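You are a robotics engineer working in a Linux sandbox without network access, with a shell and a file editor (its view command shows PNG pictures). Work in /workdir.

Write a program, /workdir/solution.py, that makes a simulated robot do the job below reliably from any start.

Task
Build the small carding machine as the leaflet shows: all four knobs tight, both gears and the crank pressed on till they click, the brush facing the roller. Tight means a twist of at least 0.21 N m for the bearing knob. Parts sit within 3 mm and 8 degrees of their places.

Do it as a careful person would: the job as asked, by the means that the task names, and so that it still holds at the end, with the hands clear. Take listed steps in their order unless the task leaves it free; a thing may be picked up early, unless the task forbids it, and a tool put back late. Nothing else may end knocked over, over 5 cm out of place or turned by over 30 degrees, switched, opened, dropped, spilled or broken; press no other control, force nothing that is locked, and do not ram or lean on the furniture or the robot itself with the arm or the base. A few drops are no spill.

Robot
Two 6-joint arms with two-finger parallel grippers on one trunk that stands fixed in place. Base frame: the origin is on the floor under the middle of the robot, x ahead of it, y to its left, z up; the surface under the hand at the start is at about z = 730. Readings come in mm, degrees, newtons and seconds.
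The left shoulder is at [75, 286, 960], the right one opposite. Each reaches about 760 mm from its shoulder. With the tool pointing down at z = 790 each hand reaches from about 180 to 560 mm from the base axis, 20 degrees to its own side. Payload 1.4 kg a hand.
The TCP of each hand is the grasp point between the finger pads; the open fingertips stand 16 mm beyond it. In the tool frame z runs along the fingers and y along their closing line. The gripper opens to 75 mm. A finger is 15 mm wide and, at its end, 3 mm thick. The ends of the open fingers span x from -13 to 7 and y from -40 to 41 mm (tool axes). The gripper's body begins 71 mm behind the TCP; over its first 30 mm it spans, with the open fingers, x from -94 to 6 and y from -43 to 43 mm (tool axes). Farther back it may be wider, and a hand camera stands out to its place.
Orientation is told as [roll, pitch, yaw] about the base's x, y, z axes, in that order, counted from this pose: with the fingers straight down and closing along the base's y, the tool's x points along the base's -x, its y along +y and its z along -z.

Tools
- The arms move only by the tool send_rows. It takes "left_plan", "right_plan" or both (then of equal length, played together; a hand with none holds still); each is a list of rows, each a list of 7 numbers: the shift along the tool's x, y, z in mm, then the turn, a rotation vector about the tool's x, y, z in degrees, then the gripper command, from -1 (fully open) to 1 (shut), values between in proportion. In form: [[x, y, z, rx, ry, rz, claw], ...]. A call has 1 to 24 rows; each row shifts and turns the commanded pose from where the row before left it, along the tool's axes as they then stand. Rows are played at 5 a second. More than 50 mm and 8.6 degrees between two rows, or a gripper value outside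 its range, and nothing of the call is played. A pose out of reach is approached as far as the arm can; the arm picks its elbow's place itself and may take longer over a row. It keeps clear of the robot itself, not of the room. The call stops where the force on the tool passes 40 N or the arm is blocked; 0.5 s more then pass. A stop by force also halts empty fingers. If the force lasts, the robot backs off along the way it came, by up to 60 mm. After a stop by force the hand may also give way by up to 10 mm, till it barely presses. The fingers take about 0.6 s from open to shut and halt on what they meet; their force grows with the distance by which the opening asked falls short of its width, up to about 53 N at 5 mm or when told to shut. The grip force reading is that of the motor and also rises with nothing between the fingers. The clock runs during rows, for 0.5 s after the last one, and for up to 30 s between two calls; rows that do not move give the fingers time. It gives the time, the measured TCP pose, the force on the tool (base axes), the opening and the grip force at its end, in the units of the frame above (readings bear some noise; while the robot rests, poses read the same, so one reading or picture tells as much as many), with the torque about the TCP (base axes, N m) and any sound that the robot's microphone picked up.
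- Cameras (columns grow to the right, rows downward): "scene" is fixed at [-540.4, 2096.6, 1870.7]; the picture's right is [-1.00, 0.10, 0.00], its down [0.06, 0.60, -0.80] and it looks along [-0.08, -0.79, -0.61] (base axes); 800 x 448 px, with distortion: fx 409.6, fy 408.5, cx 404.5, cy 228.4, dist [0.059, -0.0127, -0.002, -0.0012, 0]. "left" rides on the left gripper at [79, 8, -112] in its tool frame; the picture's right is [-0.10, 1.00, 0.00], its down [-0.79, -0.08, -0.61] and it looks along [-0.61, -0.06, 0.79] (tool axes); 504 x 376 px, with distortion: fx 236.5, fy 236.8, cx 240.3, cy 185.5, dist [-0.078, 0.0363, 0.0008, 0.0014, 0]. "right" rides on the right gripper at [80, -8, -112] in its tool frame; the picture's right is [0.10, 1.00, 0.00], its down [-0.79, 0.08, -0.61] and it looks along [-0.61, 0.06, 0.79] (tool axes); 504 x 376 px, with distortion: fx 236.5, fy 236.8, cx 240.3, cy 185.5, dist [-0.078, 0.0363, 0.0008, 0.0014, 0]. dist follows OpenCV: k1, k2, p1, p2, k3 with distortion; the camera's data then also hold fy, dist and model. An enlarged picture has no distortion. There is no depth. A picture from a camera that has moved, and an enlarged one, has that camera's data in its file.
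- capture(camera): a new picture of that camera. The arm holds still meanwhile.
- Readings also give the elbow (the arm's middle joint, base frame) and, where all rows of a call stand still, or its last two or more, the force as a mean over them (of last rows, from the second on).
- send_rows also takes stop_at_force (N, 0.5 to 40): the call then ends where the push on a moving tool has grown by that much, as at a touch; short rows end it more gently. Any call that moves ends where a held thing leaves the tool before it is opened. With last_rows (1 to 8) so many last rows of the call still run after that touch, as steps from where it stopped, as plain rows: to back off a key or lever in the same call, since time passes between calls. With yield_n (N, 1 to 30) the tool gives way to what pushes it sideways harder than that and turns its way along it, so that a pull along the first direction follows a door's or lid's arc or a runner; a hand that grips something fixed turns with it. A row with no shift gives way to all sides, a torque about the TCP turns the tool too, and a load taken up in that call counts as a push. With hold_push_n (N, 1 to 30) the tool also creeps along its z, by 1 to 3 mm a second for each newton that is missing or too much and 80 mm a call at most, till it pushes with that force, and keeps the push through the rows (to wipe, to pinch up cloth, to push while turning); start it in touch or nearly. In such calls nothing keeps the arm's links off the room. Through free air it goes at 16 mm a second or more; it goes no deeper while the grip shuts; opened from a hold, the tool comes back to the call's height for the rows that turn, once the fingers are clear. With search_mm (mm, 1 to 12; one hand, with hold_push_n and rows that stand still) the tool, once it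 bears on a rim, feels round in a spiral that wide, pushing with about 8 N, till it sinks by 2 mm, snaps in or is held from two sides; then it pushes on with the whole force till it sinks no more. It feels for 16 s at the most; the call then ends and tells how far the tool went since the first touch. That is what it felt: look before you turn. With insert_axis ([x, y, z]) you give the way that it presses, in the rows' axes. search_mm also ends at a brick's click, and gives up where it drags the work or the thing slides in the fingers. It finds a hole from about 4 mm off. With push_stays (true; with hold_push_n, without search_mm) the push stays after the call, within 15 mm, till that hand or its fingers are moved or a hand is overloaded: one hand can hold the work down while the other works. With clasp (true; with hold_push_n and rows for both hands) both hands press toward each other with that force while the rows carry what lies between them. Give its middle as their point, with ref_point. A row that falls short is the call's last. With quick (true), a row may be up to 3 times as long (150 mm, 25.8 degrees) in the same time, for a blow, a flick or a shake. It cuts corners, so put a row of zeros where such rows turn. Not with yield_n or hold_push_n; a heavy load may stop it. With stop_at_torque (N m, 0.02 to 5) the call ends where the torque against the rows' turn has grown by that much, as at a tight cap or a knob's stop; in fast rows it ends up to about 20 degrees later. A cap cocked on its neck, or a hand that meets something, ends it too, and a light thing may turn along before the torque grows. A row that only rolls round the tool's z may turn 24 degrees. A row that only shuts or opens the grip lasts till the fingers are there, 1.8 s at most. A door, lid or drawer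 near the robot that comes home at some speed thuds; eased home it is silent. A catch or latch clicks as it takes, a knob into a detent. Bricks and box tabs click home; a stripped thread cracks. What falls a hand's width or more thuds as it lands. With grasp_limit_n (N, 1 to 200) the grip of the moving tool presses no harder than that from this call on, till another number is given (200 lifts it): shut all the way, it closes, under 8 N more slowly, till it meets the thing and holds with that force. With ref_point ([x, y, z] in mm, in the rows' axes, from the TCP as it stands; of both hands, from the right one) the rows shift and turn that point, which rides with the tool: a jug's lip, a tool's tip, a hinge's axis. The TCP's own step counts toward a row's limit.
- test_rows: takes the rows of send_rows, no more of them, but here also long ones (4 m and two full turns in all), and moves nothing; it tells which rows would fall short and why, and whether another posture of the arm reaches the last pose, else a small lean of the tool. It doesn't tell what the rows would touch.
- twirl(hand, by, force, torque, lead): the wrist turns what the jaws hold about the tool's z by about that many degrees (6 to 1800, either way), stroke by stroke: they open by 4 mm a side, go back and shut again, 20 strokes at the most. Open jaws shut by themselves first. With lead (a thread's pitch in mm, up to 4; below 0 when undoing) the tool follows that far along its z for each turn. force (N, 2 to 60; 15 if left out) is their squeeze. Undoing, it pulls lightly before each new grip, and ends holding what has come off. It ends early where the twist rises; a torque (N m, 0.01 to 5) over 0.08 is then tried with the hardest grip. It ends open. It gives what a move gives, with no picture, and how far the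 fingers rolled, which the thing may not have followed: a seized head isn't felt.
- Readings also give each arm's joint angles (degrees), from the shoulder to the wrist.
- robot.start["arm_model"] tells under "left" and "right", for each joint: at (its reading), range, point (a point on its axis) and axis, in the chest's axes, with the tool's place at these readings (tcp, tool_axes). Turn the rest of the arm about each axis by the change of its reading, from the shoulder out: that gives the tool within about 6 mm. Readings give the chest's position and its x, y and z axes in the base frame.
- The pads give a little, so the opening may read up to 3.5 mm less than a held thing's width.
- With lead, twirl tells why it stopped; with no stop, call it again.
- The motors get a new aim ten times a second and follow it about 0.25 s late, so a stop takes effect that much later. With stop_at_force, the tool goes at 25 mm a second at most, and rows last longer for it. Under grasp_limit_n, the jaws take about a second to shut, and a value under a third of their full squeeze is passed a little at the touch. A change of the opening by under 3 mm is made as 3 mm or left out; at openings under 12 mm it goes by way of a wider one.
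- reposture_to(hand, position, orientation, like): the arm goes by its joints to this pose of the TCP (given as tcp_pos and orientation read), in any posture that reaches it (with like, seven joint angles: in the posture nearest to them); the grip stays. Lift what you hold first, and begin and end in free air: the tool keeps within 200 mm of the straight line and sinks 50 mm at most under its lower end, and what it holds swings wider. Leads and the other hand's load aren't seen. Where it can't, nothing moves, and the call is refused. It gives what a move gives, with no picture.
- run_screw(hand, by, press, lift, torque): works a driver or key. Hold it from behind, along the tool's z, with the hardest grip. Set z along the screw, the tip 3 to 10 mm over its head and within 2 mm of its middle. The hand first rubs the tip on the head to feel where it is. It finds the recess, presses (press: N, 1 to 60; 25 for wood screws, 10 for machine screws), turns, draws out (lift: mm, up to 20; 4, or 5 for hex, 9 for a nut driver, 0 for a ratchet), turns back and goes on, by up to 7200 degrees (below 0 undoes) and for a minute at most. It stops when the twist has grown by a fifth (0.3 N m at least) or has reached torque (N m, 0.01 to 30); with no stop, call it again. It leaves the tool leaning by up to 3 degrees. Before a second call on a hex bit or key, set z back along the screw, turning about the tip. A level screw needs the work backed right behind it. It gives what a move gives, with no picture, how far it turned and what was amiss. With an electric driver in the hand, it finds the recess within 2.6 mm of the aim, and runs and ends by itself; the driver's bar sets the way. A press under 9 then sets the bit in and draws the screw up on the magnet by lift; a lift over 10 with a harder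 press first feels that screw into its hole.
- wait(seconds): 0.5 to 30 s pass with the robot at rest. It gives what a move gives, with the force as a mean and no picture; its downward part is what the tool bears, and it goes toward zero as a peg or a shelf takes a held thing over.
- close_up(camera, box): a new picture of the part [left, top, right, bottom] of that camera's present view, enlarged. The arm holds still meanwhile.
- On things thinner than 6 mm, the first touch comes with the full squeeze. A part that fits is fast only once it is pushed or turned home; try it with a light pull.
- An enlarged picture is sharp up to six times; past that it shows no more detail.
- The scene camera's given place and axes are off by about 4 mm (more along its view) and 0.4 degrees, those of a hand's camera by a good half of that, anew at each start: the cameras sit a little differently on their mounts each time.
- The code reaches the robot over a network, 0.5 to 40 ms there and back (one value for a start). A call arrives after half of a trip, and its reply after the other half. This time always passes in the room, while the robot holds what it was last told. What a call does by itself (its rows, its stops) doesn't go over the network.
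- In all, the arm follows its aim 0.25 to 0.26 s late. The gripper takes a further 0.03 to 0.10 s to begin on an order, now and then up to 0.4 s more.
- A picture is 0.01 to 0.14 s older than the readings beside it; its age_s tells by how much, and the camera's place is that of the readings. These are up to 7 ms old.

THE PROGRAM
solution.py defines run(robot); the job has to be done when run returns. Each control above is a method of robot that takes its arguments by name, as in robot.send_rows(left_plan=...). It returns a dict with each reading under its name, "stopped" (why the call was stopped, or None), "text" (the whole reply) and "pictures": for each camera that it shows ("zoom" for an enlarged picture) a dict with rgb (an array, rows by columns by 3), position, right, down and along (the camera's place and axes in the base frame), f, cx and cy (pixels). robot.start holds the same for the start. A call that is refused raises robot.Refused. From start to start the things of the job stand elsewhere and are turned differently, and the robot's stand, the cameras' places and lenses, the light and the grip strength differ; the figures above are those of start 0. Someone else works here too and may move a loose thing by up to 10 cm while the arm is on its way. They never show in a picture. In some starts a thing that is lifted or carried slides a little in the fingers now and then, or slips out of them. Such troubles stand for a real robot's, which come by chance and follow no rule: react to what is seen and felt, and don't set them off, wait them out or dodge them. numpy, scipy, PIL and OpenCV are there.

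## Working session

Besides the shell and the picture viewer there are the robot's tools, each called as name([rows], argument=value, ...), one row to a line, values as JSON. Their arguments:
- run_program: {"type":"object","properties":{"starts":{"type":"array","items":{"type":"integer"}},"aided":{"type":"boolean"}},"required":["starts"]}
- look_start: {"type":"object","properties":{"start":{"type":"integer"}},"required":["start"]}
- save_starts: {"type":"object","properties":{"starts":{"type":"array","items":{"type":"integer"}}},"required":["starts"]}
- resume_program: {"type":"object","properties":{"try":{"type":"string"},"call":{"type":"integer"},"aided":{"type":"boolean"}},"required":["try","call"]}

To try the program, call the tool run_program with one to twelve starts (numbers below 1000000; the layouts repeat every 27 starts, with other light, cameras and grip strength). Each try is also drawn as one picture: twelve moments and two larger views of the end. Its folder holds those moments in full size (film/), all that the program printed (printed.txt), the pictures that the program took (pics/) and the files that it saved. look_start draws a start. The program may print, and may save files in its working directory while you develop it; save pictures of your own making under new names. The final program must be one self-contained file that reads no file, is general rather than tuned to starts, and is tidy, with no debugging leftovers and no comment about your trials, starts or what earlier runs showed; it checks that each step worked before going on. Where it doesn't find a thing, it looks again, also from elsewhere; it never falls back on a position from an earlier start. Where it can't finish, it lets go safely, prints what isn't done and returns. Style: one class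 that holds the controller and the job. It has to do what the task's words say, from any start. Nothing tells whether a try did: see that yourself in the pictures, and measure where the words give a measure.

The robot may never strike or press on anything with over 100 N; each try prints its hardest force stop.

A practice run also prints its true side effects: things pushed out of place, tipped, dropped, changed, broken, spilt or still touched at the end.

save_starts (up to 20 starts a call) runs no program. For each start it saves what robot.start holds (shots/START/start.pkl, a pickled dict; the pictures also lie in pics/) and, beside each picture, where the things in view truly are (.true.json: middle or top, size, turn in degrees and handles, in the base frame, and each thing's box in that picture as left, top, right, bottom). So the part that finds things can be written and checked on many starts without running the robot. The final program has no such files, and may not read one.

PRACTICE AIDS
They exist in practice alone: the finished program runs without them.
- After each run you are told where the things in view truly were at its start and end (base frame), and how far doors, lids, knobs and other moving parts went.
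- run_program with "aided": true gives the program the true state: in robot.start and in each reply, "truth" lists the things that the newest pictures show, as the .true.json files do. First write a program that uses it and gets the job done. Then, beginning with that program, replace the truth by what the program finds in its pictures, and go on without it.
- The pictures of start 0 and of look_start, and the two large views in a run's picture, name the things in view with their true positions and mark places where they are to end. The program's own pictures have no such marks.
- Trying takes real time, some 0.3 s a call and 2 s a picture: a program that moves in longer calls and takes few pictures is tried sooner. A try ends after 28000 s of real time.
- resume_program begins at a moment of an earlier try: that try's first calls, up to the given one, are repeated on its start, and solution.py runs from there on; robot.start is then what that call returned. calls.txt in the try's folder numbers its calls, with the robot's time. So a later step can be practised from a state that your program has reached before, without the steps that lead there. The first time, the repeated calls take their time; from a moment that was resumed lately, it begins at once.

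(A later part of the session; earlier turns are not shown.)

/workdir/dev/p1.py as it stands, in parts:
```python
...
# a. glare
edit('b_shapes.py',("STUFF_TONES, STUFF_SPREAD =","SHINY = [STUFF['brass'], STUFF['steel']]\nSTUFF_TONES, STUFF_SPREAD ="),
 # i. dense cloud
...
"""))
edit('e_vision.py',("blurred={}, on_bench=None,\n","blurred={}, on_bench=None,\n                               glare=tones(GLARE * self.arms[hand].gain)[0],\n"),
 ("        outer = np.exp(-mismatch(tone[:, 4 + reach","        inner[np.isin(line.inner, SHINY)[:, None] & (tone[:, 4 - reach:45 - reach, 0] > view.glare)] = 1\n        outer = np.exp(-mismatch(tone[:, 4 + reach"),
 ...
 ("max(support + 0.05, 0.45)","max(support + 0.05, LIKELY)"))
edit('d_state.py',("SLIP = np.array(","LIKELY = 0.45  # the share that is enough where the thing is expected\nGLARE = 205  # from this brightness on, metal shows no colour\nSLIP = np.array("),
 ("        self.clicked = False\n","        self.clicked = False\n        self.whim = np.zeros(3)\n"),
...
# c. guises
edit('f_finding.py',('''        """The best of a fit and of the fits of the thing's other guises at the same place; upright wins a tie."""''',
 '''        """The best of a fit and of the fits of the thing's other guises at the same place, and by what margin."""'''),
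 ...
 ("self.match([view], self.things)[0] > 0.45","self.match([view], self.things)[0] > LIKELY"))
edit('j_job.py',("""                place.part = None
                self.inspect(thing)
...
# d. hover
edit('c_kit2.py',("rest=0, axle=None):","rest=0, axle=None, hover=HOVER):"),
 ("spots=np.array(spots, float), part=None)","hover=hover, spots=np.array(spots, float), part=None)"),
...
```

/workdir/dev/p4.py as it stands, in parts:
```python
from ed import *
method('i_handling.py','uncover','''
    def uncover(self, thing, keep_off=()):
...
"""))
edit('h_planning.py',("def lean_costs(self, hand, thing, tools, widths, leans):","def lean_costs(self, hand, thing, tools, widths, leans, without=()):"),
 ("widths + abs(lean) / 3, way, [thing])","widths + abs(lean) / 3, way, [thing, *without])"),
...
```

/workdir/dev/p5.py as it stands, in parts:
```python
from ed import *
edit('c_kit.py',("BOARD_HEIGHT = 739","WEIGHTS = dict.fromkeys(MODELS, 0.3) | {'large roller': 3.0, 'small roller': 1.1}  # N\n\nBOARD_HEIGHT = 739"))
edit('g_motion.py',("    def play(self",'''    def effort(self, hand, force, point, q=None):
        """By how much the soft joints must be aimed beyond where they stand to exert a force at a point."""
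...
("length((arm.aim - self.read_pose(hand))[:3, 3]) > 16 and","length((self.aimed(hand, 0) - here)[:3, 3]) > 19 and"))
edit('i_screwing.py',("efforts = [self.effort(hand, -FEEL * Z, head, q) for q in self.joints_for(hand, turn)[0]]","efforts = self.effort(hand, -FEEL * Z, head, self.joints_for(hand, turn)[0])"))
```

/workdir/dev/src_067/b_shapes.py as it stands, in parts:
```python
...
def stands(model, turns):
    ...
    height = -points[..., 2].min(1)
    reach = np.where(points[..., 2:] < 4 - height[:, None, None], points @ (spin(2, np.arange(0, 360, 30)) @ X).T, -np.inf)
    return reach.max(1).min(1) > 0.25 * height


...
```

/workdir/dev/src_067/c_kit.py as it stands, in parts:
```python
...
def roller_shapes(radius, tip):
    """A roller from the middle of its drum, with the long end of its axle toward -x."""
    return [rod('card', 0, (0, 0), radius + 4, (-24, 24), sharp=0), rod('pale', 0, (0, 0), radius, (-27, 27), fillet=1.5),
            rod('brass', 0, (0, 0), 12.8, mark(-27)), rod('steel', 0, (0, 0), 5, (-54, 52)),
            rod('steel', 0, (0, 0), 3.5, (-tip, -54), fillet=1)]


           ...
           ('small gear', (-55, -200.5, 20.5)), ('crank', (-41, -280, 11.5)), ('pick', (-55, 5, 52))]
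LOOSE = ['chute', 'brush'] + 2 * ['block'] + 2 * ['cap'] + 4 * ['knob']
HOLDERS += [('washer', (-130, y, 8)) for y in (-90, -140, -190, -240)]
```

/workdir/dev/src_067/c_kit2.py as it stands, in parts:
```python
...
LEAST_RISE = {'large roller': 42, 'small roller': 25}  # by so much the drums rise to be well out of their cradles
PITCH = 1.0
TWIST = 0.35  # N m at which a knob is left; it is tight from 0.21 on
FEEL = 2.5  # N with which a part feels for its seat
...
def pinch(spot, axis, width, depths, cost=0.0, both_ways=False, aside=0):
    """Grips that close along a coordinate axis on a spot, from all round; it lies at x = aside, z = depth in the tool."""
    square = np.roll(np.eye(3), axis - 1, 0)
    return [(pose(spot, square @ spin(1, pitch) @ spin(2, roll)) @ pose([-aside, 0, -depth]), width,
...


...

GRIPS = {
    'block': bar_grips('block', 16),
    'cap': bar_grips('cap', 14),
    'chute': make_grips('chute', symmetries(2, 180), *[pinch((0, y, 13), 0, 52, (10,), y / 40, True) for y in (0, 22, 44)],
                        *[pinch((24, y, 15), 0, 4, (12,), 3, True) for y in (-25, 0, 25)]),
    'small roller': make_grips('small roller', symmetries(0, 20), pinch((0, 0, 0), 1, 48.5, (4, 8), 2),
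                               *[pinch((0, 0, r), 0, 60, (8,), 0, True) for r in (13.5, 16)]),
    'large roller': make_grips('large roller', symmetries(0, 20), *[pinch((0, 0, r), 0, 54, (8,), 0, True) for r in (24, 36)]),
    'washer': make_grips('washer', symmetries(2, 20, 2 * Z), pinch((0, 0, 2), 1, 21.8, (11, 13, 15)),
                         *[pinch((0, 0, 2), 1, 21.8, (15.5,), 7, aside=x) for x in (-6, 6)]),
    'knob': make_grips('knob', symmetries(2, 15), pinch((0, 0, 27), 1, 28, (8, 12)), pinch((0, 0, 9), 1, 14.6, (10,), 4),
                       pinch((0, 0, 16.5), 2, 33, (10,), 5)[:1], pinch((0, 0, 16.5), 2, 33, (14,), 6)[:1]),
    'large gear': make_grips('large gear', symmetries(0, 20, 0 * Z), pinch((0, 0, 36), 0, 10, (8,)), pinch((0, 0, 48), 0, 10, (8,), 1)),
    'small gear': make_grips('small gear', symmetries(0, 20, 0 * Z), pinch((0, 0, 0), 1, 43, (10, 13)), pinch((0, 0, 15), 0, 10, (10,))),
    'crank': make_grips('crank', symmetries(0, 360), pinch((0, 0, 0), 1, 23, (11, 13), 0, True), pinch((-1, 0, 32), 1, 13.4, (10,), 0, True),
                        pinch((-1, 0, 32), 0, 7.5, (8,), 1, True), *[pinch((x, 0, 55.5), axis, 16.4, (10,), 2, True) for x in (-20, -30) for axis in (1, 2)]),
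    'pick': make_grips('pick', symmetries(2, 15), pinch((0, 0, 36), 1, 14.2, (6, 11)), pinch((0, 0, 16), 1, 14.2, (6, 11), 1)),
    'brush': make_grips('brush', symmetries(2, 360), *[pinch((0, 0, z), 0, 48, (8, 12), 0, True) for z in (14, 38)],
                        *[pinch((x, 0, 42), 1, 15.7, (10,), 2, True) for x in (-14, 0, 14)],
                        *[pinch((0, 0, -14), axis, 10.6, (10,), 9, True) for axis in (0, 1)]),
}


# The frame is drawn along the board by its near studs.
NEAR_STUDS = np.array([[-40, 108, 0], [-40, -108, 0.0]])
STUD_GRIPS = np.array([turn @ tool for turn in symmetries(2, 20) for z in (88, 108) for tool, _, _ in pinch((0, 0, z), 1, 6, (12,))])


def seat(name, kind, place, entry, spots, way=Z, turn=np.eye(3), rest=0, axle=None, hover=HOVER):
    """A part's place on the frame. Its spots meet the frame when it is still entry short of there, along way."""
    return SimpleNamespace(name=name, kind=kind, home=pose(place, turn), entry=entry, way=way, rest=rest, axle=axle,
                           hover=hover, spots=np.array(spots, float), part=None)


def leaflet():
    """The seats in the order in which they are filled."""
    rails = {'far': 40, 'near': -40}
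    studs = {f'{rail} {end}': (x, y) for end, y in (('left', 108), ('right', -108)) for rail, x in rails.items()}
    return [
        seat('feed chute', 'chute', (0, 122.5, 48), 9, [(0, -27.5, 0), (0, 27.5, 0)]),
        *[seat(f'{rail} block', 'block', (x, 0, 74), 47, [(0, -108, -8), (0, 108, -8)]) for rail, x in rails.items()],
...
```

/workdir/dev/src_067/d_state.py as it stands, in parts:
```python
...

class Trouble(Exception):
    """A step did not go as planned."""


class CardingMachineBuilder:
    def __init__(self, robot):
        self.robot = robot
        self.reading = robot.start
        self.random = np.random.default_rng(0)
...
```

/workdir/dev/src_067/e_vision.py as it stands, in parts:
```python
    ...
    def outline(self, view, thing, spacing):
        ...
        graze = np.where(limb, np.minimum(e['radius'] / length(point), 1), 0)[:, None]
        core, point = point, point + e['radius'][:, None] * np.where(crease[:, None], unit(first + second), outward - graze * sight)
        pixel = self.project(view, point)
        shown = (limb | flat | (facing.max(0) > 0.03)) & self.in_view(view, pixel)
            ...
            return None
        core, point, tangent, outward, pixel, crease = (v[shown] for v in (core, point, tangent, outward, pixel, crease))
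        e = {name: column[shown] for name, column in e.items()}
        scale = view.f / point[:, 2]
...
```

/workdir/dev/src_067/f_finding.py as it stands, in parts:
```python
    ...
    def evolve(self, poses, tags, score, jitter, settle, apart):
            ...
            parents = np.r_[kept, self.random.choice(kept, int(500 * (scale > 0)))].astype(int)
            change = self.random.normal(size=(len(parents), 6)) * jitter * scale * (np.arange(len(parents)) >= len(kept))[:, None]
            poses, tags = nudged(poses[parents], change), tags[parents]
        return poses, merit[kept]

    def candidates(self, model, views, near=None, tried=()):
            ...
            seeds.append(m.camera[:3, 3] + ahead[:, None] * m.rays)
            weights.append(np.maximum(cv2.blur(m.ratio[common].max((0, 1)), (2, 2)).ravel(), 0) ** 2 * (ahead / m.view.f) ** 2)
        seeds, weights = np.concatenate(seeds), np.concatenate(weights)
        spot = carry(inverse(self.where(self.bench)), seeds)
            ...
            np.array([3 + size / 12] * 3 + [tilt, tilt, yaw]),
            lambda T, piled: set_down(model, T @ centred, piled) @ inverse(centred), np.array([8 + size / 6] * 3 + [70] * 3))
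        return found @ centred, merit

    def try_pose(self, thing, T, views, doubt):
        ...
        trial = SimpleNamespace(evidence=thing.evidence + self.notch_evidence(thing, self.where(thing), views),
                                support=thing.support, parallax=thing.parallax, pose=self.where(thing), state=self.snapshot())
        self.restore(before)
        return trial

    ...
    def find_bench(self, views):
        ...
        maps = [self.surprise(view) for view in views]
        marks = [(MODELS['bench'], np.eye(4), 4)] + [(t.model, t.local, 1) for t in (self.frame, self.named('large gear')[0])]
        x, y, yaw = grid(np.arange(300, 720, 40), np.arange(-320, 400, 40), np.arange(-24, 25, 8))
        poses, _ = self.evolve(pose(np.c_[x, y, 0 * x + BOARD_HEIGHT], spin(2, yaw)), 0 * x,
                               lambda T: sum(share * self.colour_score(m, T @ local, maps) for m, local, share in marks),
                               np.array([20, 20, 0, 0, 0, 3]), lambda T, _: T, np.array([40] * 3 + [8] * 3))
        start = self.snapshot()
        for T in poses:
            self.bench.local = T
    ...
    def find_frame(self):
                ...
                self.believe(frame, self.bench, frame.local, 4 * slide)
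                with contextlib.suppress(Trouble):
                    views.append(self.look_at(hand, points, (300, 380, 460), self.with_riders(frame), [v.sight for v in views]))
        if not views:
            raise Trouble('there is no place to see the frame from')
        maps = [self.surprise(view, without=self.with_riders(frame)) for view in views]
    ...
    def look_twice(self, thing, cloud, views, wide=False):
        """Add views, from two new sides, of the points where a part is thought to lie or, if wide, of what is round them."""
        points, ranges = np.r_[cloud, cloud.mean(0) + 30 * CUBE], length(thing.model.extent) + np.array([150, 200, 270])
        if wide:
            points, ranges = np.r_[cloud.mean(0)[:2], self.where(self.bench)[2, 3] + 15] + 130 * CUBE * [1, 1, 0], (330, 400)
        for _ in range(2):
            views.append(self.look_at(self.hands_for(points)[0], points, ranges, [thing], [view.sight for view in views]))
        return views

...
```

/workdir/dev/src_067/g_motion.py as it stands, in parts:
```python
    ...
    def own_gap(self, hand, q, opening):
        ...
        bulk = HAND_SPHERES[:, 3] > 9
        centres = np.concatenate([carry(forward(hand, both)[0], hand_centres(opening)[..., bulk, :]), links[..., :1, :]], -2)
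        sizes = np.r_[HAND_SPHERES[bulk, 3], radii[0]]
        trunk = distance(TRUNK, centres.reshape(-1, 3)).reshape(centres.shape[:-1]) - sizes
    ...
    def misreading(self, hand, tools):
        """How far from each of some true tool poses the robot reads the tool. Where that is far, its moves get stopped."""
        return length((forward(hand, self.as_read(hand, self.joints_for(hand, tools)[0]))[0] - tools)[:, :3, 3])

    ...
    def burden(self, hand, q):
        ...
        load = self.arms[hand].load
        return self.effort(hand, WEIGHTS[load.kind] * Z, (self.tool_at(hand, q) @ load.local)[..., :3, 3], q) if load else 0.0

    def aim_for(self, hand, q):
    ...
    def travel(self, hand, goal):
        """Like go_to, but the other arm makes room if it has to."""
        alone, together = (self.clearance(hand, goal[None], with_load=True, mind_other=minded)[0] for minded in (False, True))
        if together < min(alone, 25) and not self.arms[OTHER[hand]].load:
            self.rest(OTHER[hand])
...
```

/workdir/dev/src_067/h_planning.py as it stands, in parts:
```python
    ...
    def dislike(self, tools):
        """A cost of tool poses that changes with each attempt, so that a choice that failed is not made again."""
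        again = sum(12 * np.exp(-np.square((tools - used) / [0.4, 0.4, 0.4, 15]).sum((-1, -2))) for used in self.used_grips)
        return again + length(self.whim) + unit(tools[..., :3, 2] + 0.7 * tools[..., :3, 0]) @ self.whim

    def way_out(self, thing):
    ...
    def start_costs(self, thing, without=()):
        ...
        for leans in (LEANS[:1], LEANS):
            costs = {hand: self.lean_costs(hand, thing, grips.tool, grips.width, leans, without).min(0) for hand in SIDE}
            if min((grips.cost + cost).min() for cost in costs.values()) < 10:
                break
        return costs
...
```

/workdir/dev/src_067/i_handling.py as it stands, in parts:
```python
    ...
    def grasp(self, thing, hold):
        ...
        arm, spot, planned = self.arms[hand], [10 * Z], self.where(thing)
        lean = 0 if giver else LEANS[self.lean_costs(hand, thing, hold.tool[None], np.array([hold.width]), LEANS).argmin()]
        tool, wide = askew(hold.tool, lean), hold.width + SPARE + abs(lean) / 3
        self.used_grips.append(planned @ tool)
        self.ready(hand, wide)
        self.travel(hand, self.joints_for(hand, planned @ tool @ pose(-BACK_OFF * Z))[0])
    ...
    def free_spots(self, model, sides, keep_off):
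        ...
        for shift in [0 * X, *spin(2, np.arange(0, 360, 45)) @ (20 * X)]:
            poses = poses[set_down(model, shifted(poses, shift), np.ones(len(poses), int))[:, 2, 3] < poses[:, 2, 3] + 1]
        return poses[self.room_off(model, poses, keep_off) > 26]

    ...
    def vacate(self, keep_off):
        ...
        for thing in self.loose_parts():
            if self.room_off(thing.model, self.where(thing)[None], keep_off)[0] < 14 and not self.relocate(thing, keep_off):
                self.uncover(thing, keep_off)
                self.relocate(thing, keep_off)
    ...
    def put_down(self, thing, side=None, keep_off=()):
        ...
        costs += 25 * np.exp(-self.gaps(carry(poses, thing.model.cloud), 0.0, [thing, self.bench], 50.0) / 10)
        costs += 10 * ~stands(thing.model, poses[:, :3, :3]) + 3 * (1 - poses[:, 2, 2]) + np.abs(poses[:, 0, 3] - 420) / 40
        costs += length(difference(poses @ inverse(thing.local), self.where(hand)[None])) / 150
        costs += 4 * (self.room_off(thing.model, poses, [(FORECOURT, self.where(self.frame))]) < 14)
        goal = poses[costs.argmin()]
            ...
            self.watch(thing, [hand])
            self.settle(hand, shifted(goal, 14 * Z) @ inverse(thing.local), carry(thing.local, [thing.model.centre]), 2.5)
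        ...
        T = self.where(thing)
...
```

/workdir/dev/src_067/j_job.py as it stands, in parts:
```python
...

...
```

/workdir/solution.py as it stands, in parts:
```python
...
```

```bash
cd /workdir/dev; cat > /tmp/tidy.py <<'E'
from ed import *
edit('b_shapes.py',
("""    reach = np.where(points[..., 2:] < 4 - height[:, None, None], points @ (spin(2, np.arange(0, 360, 30)) @ X).T, -np.inf)
""","""    bearings = spin(2, np.arange(0, 360, 30)) @ X
    reach = np.where(points[..., 2:] < 4 - height[:, None, None], points @ bearings.T, -np.inf)
"""))
edit('c_kit.py',
("""    return [rod('card', 0, (0, 0), radius + 4, (-24, 24), sharp=0), rod('pale', 0, (0, 0), radius, (-27, 27), fillet=1.5),
            rod('brass', 0, (0, 0), 12.8, mark(-27)), rod('steel', 0, (0, 0), 5, (-54, 52)),
            rod('steel', 0, (0, 0), 3.5, (-tip, -54), fillet=1)]
""","""    return [rod('card', 0, (0, 0), radius + 4, (-24, 24), sharp=0),
            rod('pale', 0, (0, 0), radius, (-27, 27), fillet=1.5), rod('brass', 0, (0, 0), 12.8, mark(-27)),
            rod('steel', 0, (0, 0), 5, (-54, 52)), rod('steel', 0, (0, 0), 3.5, (-tip, -54), fillet=1)]
"""),
("""LOOSE = ['chute', 'brush'] + 2 * ['block'] + 2 * ['cap'] + 4 * ['knob']
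HOLDERS += [('washer', (-130, y, 8)) for y in (-90, -140, -190, -240)]
""","""HOLDERS += [('washer', (-130, y, 8)) for y in (-90, -140, -190, -240)]

# The parts whose places have to be searched for.
LOOSE = ['chute', 'brush'] + 2 * ['block'] + 2 * ['cap'] + 4 * ['knob']
"""))
s=open('src/c_kit2.py').read()
a=s.index("GRIPS = {");b=s.index("def seat(")
s=s[:a]+'''GRIPS = {
    'block': bar_grips('block', 16),
    'cap': bar_grips('cap', 14),
    'chute': make_grips('chute', symmetries(2, 180),
                        *[pinch((0, y, 13), 0, 52, (10,), y / 40, True) for y in (0, 22, 44)],
                        *[pinch((24, y, 15), 0, 4, (12,), 3, True) for y in (-25, 0, 25)]),
    'small roller': make_grips('small roller', symmetries(0, 20),
                               pinch((0, 0, 0), 1, 48.5, (4, 8), 2),
                               *[pinch((0, 0, r), 0, 60, (8,), 0, True) for r in (13.5, 16)]),
    'large roller': make_grips('large roller', symmetries(0, 20),
                               *[pinch((0, 0, r), 0, 54, (8,), 0, True) for r in (24, 36)]),
    'washer': make_grips('washer', symmetries(2, 20, 2 * Z),
                         pinch((0, 0, 2), 1, 21.8, (11, 13, 15)),
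                         *[pinch((0, 0, 2), 1, 21.8, (15.5,), 7, aside=x) for x in (-6, 6)]),
    'knob': make_grips('knob', symmetries(2, 15),
                       pinch((0, 0, 27), 1, 28, (8, 12)), pinch((0, 0, 9), 1, 14.6, (10,), 4),
                       pinch((0, 0, 16.5), 2, 33, (10,), 5)[:1], pinch((0, 0, 16.5), 2, 33, (14,), 6)[:1]),
    'large gear': make_grips('large gear', symmetries(0, 20, 0 * Z),
                             pinch((0, 0, 36), 0, 10, (8,)), pinch((0, 0, 48), 0, 10, (8,), 1)),
    'small gear': make_grips('small gear', symmetries(0, 20, 0 * Z),
                             pinch((0, 0, 0), 1, 43, (10, 13)), pinch((0, 0, 15), 0, 10, (10,))),
    'crank': make_grips('crank', symmetries(0, 360),
                        pinch((0, 0, 0), 1, 23, (11, 13), 0, True), pinch((-1, 0, 32), 1, 13.4, (10,), 0, True),
                        pinch((-1, 0, 32), 0, 7.5, (8,), 1, True),
                        *[pinch((x, 0, 55.5), axis, 16.4, (10,), 2, True) for x in (-20, -30) for axis in (1, 2)]),
    'pick': make_grips('pick', symmetries(2, 15),
                       pinch((0, 0, 36), 1, 14.2, (6, 11)), pinch((0, 0, 16), 1, 14.2, (6, 11), 1)),
    'brush': make_grips('brush', symmetries(2, 360),
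                        *[pinch((0, 0, z), 0, 48, (8, 12), 0, True) for z in (14, 38)],
                        *[pinch((x, 0, 42), 1, 15.7, (10,), 2, True) for x in (-14, 0, 14)],
                        *[pinch((0, 0, -14), axis, 10.6, (10,), 9, True) for axis in (0, 1)]),
}

# The frame is drawn along the board by its near studs.
NEAR_STUDS = np.array([[-40, 108, 0], [-40, -108, 0.0]])
STUD_GRIPS = np.array([turn @ tool for turn in symmetries(2, 20) for z in (88, 108)
                       for tool, _, _ in pinch((0, 0, z), 1, 6, (12,))])


'''+s[b:]
open('src/c_kit2.py','w').write(s)
edit('c_kit2.py',
('''    """Grips that close along a coordinate axis on a spot, from all round; it lies at x = aside, z = depth in the tool."""
''','''    """Grips that close along a coordinate axis on a spot, from all round.

    In the tool frame the spot lies at x = aside and z = one of the depths.
    """
'''),
("PITCH = 1.0\n","PITCH = 1.0  # of the studs' thread\n"))
edit('d_state.py',
("""class Trouble(Exception):
    \"\"\"A step did not go as planned.\"\"\"

""","""class Trouble(Exception):
    \"\"\"A step did not go as planned.\"\"\"


SETBACKS = (Trouble, ValueError, IndexError)  # a search that is left with nothing to choose from is a setback too

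"""),
("""class CardingMachineBuilder:
""","""class CardingMachineBuilder:
    \"\"\"Sees, plans and moves with both arms, and works through the leaflet.\"\"\"

"""))
edit('e_vision.py',
("""        core, point = point, point + e['radius'][:, None] * np.where(crease[:, None], unit(first + second), outward - graze * sight)
""","""        core = point
        point = core + e['radius'][:, None] * np.where(crease[:, None], unit(first + second), outward - graze * sight)
"""),
("""        core, point, tangent, outward, pixel, crease = (v[shown] for v in (core, point, tangent, outward, pixel, crease))
""","""        core, point, tangent, outward = core[shown], point[shown], tangent[shown], outward[shown]
        pixel, crease = pixel[shown], crease[shown]
"""))
edit('f_finding.py',
("""            change = self.random.normal(size=(len(parents), 6)) * jitter * scale * (np.arange(len(parents)) >= len(kept))[:, None]
""","""            change = self.random.normal(size=(len(parents), 6)) * jitter * scale
            change[:len(kept)] = 0
"""),
("""            weights.append(np.maximum(cv2.blur(m.ratio[common].max((0, 1)), (2, 2)).ravel(), 0) ** 2 * (ahead / m.view.f) ** 2)
""","""            likeness = np.maximum(cv2.blur(m.ratio[common].max((0, 1)), (2, 2)).ravel(), 0)
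            weights.append(likeness ** 2 * (ahead / m.view.f) ** 2)
"""),
("""            lambda T, piled: set_down(model, T @ centred, piled) @ inverse(centred), np.array([8 + size / 6] * 3 + [70] * 3))
""","""            lambda T, piled: set_down(model, T @ centred, piled) @ inverse(centred),
            np.array([8 + size / 6] * 3 + [70] * 3))
"""),
("""                                support=thing.support, parallax=thing.parallax, pose=self.where(thing), state=self.snapshot())
""","""                                support=thing.support, parallax=thing.parallax, pose=self.where(thing),
                                state=self.snapshot())
"""),
("""        marks = [(MODELS['bench'], np.eye(4), 4)] + [(t.model, t.local, 1) for t in (self.frame, self.named('large gear')[0])]
""","""        marks = [(MODELS['bench'], np.eye(4), 4)]
        marks += [(t.model, t.local, 1) for t in (self.frame, self.named('large gear')[0])]
"""),
("""        poses, _ = self.evolve(pose(np.c_[x, y, 0 * x + BOARD_HEIGHT], spin(2, yaw)), 0 * x,
                               lambda T: sum(share * self.colour_score(m, T @ local, maps) for m, local, share in marks),
                               np.array([20, 20, 0, 0, 0, 3]), lambda T, _: T, np.array([40] * 3 + [8] * 3))
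""","""        poses, _ = self.evolve(
            pose(np.c_[x, y, 0 * x + BOARD_HEIGHT], spin(2, yaw)), 0 * x,
            lambda T: sum(share * self.colour_score(m, T @ local, maps) for m, local, share in marks),
            np.array([20, 20, 0, 0, 0, 3]), lambda T, _: T, np.array([40] * 3 + [8] * 3))
"""),
("""                    views.append(self.look_at(hand, points, (300, 380, 460), self.with_riders(frame), [v.sight for v in views]))
""","""                    sights = [view.sight for view in views]
                    views.append(self.look_at(hand, points, (300, 380, 460), self.with_riders(frame), sights))
"""),
('''        """Add views, from two new sides, of the points where a part is thought to lie or, if wide, of what is round them."""
''','''        """Add views from two new sides of the place where a part is thought to lie or, if wide, of all round it."""
'''),
("""            points, ranges = np.r_[cloud.mean(0)[:2], self.where(self.bench)[2, 3] + 15] + 130 * CUBE * [1, 1, 0], (330, 400)
""","""            middle = np.r_[cloud.mean(0)[:2], self.where(self.bench)[2, 3] + 15]
            points, ranges = middle + 130 * CUBE * [1, 1, 0], (330, 400)
"""),
("""            views.append(self.look_at(self.hands_for(points)[0], points, ranges, [thing], [view.sight for view in views]))
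""","""            sights = [view.sight for view in views]
            views.append(self.look_at(self.hands_for(points)[0], points, ranges, [thing], sights))
"""))
edit('g_motion.py',
("""        centres = np.concatenate([carry(forward(hand, both)[0], hand_centres(opening)[..., bulk, :]), links[..., :1, :]], -2)
""","""        centres = carry(forward(hand, both)[0], hand_centres(opening)[..., bulk, :])
        centres = np.concatenate([centres, links[..., :1, :]], -2)
"""),
('''        """How far from each of some true tool poses the robot reads the tool. Where that is far, its moves get stopped."""
''','''        """How far from each of some true poses the robot reads its tool. Where that is far, it stops its moves."""
'''),
("""        return self.effort(hand, WEIGHTS[load.kind] * Z, (self.tool_at(hand, q) @ load.local)[..., :3, 3], q) if load else 0.0
""","""        if not load:
            return 0.0
        return self.effort(hand, WEIGHTS[load.kind] * Z, (self.tool_at(hand, q) @ load.local)[..., :3, 3], q)
"""),
("""        alone, together = (self.clearance(hand, goal[None], with_load=True, mind_other=minded)[0] for minded in (False, True))
""","""        alone = self.clearance(hand, goal[None], with_load=True)[0]
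        together = self.clearance(hand, goal[None], with_load=True, mind_other=True)[0]
"""))
edit('h_planning.py',
("""        again = sum(12 * np.exp(-np.square((tools - used) / [0.4, 0.4, 0.4, 15]).sum((-1, -2))) for used in self.used_grips)
""","""        again = sum(12 * np.exp(-np.square((tools - used) / [0.4, 0.4, 0.4, 15]).sum((-1, -2)))
                    for used in self.used_grips)
"""),
("""            costs = {hand: self.lean_costs(hand, thing, grips.tool, grips.width, leans, without).min(0) for hand in SIDE}
""","""            costs = {hand: self.lean_costs(hand, thing, grips.tool, grips.width, leans, without).min(0)
                     for hand in SIDE}
"""))
edit('i_handling.py',
("""        lean = 0 if giver else LEANS[self.lean_costs(hand, thing, hold.tool[None], np.array([hold.width]), LEANS).argmin()]
""","""        lean = 0
        if not giver:
            lean = LEANS[self.lean_costs(hand, thing, hold.tool[None], np.array([hold.width]), LEANS).argmin()]
"""),
("""            poses = poses[set_down(model, shifted(poses, shift), np.ones(len(poses), int))[:, 2, 3] < poses[:, 2, 3] + 1]
""","""            piled = set_down(model, shifted(poses, shift), np.ones(len(poses), int))
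            poses = poses[piled[:, 2, 3] < poses[:, 2, 3] + 1]
"""),
("""            if self.room_off(thing.model, self.where(thing)[None], keep_off)[0] < 14 and not self.relocate(thing, keep_off):
""","""            in_the_way = self.room_off(thing.model, self.where(thing)[None], keep_off)[0] < 14
            if in_the_way and not self.relocate(thing, keep_off):
"""),
("""        costs += 10 * ~stands(thing.model, poses[:, :3, :3]) + 3 * (1 - poses[:, 2, 2]) + np.abs(poses[:, 0, 3] - 420) / 40
""","""        costs += 10 * ~stands(thing.model, poses[:, :3, :3]) + 3 * (1 - poses[:, 2, 2])
        costs += np.abs(poses[:, 0, 3] - 420) / 40
"""),
("""            self.settle(hand, shifted(goal, 14 * Z) @ inverse(thing.local), carry(thing.local, [thing.model.centre]), 2.5)
""","""            middle = carry(thing.local, [thing.model.centre])
            self.settle(hand, shifted(goal, 14 * Z) @ inverse(thing.local), middle, 2.5)
"""),
("""        near = sorted((t for t in self.loose_parts() if t is not thing), key=lambda t: self.gap_between(t, thing))
""","""        keep_off = [(ELBOW_ROOM, pose(T[:3, 3])), (thing.model, T), *keep_off]
        near = sorted((t for t in self.loose_parts() if t is not thing), key=lambda t: self.gap_between(t, thing))
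"""),
("""                moved = [self.relocate(t, [(ELBOW_ROOM, pose(T[:3, 3])), (thing.model, T), *keep_off]) for t in near[:count]]
""","""                moved = [self.relocate(t, keep_off) for t in near[:count]]
"""))
edit('i_screwing.py',
("""            each = np.where(free, strain(np.maximum(room, 12)), np.inf) + tools[..., 2, 2] + self.dislike(frame @ tools) / 2
""","""            each = np.where(free, strain(np.maximum(room, 12)), np.inf)
            each += tools[..., 2, 2] + self.dislike(frame @ tools) / 2
"""),
("""        self.believe(thing, self.frame, shifted(place.home, self.offset(thing, place)[0] * Z), [0.2, 0.2, 1.5, 0.5, 0.5, 0.1])
""","""        on_stud = shifted(place.home, self.offset(thing, place)[0] * Z)
        self.believe(thing, self.frame, on_stud, [0.2, 0.2, 1.5, 0.5, 0.5, 0.1])
"""))
edit('i_udrag.py',
("""            nearer, turn = (np.interp(ahead, (550, 585, 635, 685), values) for values in ((18, 55, 58, 48), (8, 14, 24, 36)))
""","""            nearer = np.interp(ahead, (550, 585, 635, 685), (18, 55, 58, 48))
            turn = np.interp(ahead, (550, 585, 635, 685), (8, 14, 24, 36))
"""),
("""        turned = pose(pivot, spin(2, np.degrees(np.arcsin(np.cross(before, after)[2])))) @ pose(-pivot) @ self.where(frame)
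""","""        swing = spin(2, np.degrees(np.arcsin(np.cross(before, after)[2])))
        turned = pose(pivot, swing) @ pose(-pivot) @ self.where(frame)
"""))
edit('j_job.py',
("""        if not isinstance(thing.parent, str) and length(self.offset(thing, place)).max() < 7 and not self.is_on(thing, place):
""","""        close = not isinstance(thing.parent, str) and length(self.offset(thing, place)).max() < 7
        if close and not self.is_on(thing, place):
"""),
("""            except Trouble as trouble:
                print(f'{place.name}: {trouble}')
""","""            except SETBACKS as trouble:
                print(f'{place.name}: {trouble}')
"""),
("""                with contextlib.suppress(Trouble):
                    self.withdraw(hand)
                    if arm.load:
""","""                with contextlib.suppress(*SETBACKS):
                    self.withdraw(hand)
                    if arm.load:
"""),
("""        except Trouble as trouble:
            print(f'Stopped: {trouble}.')
""","""        except SETBACKS as trouble:
            print(f'Stopped: {trouble}.')
"""))
E
PYTHONPATH=/workdir/dev python3 /tmp/tidy.py
cat > build.py <<'E'
import glob,re
files=sorted(glob.glob('/workdir/dev/src/*.py'))
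out=''
for f in files:
    t=open(f).read().strip('\n')
    out+=('' if not out else '\n\n' if t.startswith('    ') else '\n\n\n')+t
open('/workdir/dev/job.py','w').write(out+'\n')
E
cp job.py /tmp/job_old.py; python3 build.py; awk 'length>120' job.py; python3 - <<'E'
import re,ast
s=open('/workdir/dev/job.py').read()
t=ast.parse(s)
print(len(s.splitlines()), re.findall(r'\n\n\n\n',s), [m.start() for m in re.finditer(r'\n\n\n    ',s)])
# unused names
names=[n.name for n in ast.walk(t) if isinstance(n,(ast.FunctionDef,ast.ClassDef))]
names+=[x.id for n in t.body if isinstance(n,ast.Assign) for tt in n.targets for x in ast.walk(tt) if isinstance(x,ast.Name)]
names+=[a.asname or a.name for n in t.body if isinstance(n,(ast.Import,ast.ImportFrom)) for a in n.names]
print([n for n in names if len(re.findall(r'\b'+n+r'\b',s))<2])
E
cat /workdir/full.sh; cat tracing.py | head -80
```

```text
2746 [] []
['__init__']
#!/bin/bash
# whole job, traced; with RUN CP it goes on from a checkpoint
python3 /workdir/dev/build.py
if [ -z "$1" ]; then CP=None; else CP="'$(ls -d /workdir/runs/$1*|tail -1)/cp_$2.pkl'"; grep "CHECKPOINT ${2//_/ }\$" $(ls -d /workdir/runs/$1*|tail -1)/log.txt|tail -1; ls -d /workdir/runs/$1*|tail -1; fi
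cat > /workdir/solution.py <<EOT
import sys;sys.path.insert(0,'/workdir/dev')
from tracing import *
def run(robot):
    cp=$CP
    b=begin(robot,cp)
    if cp: b.prepare=lambda:None
    try: b.build()
    except Exception as e: b.log(''.join(traceback.format_exc().splitlines(True)[-9:]));print('CRASH',repr(e))
    b.checkpoint('last')
EOT
"""dev-only tracing subclass"""
from dbg import *
import traceback
def f1(v): return '['+' '.join('%.1f'%x for x in np.ravel(v))+']'
class Counter:
    def __init__(s,r): s.r=r;s.n=0;s.spent={};s.t0=time.time();s.start=r.start;s.Refused=r.Refused
    def __getattr__(s,k):
        f=getattr(s.r,k)
        def g(**kw):
            s.n+=1;t=time.time();r=f(**kw);s.spent[k]=s.spent.get(k,0)+time.time()-t
            odd={a:v for a,v in r.items() if k!='close_up' and not a.startswith(('left','right','chest','stop')) and a not in ('stopped','text','time_s','pictures','truth','head pan, tilt')}
            lines=[l for l in r.get('text','').split('\n') if l and not l.startswith(('left','right','chest','time_s'))] if k!='close_up' else []
            if odd:
                with open('log.txt','a') as out: print('%4d       ODD'%s.n,k,odd,file=out)
            return r
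        return g
class Traced(CardingMachineBuilder):
    depth=0;pics=True;npic=0
    def log(s,*a):
        with open('log.txt','a') as f: print('%4d %5.0f'%(s.robot.n,s.reading['time_s']),' '*s.depth+' '.join(str(x) for x in a),file=f)
    def absorb(s,views):
        c0={v.hand:s.camera(v.hand) for v in views};l0=[t.local for t in s.things]
        super().absorb(views)
        show=[(t,l) for t,l in zip(s.things,l0) if isinstance(t.parent,str) or t is s.focus or t is s.frame]
        s.npic+=1
        s.log('look#%d'%s.npic,''.join(v.hand[0] for v in views),'cam',*[f1(difference(c0[h],s.camera(h))[:3]) for h in c0],*['| %s %.2f/%.0f %s'%(t.kind,t.support,t.mass,f1(difference(l,t.local)) if t is not s.frame else '') for t,l in show])
        if s.pics:
            os.makedirs('o',exist_ok=True);ims=[overlay(s,v) for v in views]
            cv2.imwrite('o/%03d.jpg'%s.npic,np.hstack(ims))
    focus=None
    def knob_height(s,*a):
        r=super().knob_height(*a);s.log('height %.2f'%r);return r
    def best_stroke(s,*a):
        r=super().best_stroke(*a);s.log('stroke',r[0],r[2],f1(r[1][0,:3,2]));return r
    def play(s,hand,aims,opening=None,again=True,**o):
        a0=s.arms[hand].aim;q0=s.read_joints(hand);r=None
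        try: r=super().play(hand,aims,opening,again,**o)
        finally:
            st=[];f=sys._getframe(1)
            while f and len(st)<7: st.append(f.f_code.co_name);f=f.f_back
            ld=s.arms[hand].load
            with open('plays.pkl','ab') as out: pickle.dump(dict(n=s.robot.n,hand=hand,aims=np.array([a0,*aims]),q0=q0,q=s.read_joints(hand),pose=s.read_pose(hand),ok=r,opening=opening,o=o,sag=s.arms[hand].sag,F=s.reading[hand+'_ft_force'],load=ld.kind if ld else None,stack=st,t=s.reading['time_s'],width=s.opening(hand)),out)
        if not again: s.log('REPLAYED',hand)
        if not r: s.log('STOP',hand,(s.reading['stopped'] or '')[11:80],'F',f1(s.reading['left_ft_force']),f1(s.reading['right_ft_force']),'' if s.reading['stopped'] else [l for l in s.reading['text'].split('\n') if 'reach' in l] if not r else '','q',f1(s.read_joints(hand)))
        return r
    def settle(s,hand,goal,spots,tol,way=Z,lead=()):
        n=s.robot.n;super().settle(hand,goal,spots,tol,way,lead);s.log('settle',hand,s.robot.n-n,'miss',f1(carry(s.where(hand),spots)-carry(goal,spots)))
    def stir(s,hand,goal,way,radius,p,f):
        a=difference(goal,s.where(hand));super().stir(hand,goal,way,radius,p,f);s.log('stir',radius,f1(a),'->',f1(difference(goal,s.where(hand))))
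    def plan(s,thing,starts,ends):
        r=super().plan(thing,starts,ends);s.log('plan',thing.kind,'%.1f'%r[0].cost if r else 'NONE',*['%s at%s z%s'%(h.hand,f1(h.tool[:3,3]),f1(h.tool[:3,2])) for h in r]);return r
    def fingers(s,hand,o):
        super().fingers(hand,o);s.log('fingers',hand,'%.0f'%o,'->',s.opening(hand))
    def offset(s,thing,place):
        r=super().offset(thing,place)
        if sys._getframe(1).f_code.co_name not in ("way_out","tell","screw","knob_height","review","press"): s.log('offset short',f1(r[0]),'entry',place.entry,'aside',f1(r[1]))
        return r
    def find(s,thing,views,near=None):
        r=super().find(thing,views,near);s.log('find',thing.kind,r,'%.2f'%thing.support,f1(carry(thing.local,[thing.model.centre])+[540,-30,739]),'up',f1(thing.local[:3,2]));return r
    def truth(s,hand,thing,words,at=None,size=25):
        c=carry(s.where(thing),[thing.model.centre]);c0=c if at is None else np.array([at])
        sv=s.robot.r.close_up;got={}
        def cu(**k): got['r']=sv(**k);return got['r']
        s.robot.close_up=cu;s.snap(hand,c0+size*CUBE,20);del s.robot.close_up
        s.log('names',[t['name'] for t in got['r'].get('truth',[])])
        for t in got['r'].get('truth',[]):
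            if any(w in t['name'] for w in words): s.log('TRUTH',{k:v for k,v in t.items() if k!='box'})
        s.log('BELIEF',f1(c),'frame',f1(s.where(s.frame)[:3,3]))
    def send(s,runs,**o):
        r=super().send(runs,**o)
        if len(runs)>1: s.log('both',r,*['%s step %s z%s'%(h,f1([length(d[:,:3]).max(),length(d[:,3:]).max()]),f1(a[0,:3,2])) for h,a in runs.items() for d in [difference(a[:-1],a[1:])]],[l for l in s.reading['text'].split('\n') if 'reach' in l])
        return r
    def follow(s,hand,stops,pace):
        e=forward(hand,s.as_read(hand,stops[-1]))[0];r=super().follow(hand,stops,pace);m=difference(e,s.read_pose(hand))
        if length(m*[1,1,1,4,4,4])>9: s.log('RESYNC',hand,f1(m))
        return r
    def best_guise(s,thing,trial,views):
        s.trials=[trial];r=super().best_guise(thing,trial,views)
        if len(s.trials)>1: s.log('guises',thing.kind,*['%s%.1f(%.1f)'%('*'*(t is r),t.evidence,s.notch_evidence(thing,t.pose,views)) for t in s.trials])
        s.trials=[];return r
```

```bash
cd /workdir/dev; cat > /tmp/undef.py <<'E'
import symtable,builtins,sys
s=open('/workdir/dev/job.py').read()
top=symtable.symtable(s,'job','exec')
g={x.get_name() for x in top.get_symbols() if x.is_assigned() or x.is_imported() or x.is_namespace()}
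def walk(t):
    for x in t.get_symbols():
        if x.is_global() and x.is_referenced() and x.get_name() not in g and not hasattr(builtins,x.get_name()): print('UNDEF',t.get_name(),x.get_name())
        if t.get_type().name=='FUNCTION' and x.is_local() and not x.is_referenced() and x.get_name() not in('_','self','.0') and not any(x.get_name() in [y.get_name() for y in c.get_symbols()] for c in t.get_children()): print('unused',t.get_name(),x.get_name())
    for c in t.get_children(): walk(c)
walk(top)
E
python3 /tmp/undef.py; cat > /tmp/cmp.py <<'E'
import sys,time;sys.path.insert(0,'/tmp');sys.path.insert(0,'/workdir/dev')
t=time.time();import job;print('import',time.time()-t)
import job_old,numpy as np
for k in job.GRIPS:
    a,b=job.GRIPS[k],job_old.GRIPS[k]
    assert np.allclose(a.tool,b.tool) and np.allclose(a.cost,b.cost) and np.allclose(a.width,b.width),k
assert np.allclose(job.STUD_GRIPS,job_old.STUD_GRIPS)
for k in job.MODELS: assert np.allclose(job.MODELS[k].cloud,job_old.MODELS[k].cloud)
print('same')
E
python3 /tmp/cmp.py; cp job.py ../solution.py; cp job.py job_A.py; cp -r src src_068
```

```text
unused arm_spheres shoulder
unused arm_spheres elbow
unused arm_spheres wrist
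unused rod radius
unused make_model inlaid
unused bar_model notch
unused pinch spot
unused pinch width
unused pinch depths
unused pinch cost
unused pinch both_ways
unused pinch aside
unused pinch square
unused prepare_view ring
unused genexpr name
unused genexpr name
unused best_guise views
unused best_guise pivot
unused best_guise upward
unused named kind
unused route roomy
unused follow marks
unused start_costs without
unused start_costs leans
unused plan runs
unused plan totals
unused review doubt
unused best_stroke each
unused recover tools
import 1.0534021854400635
same
```

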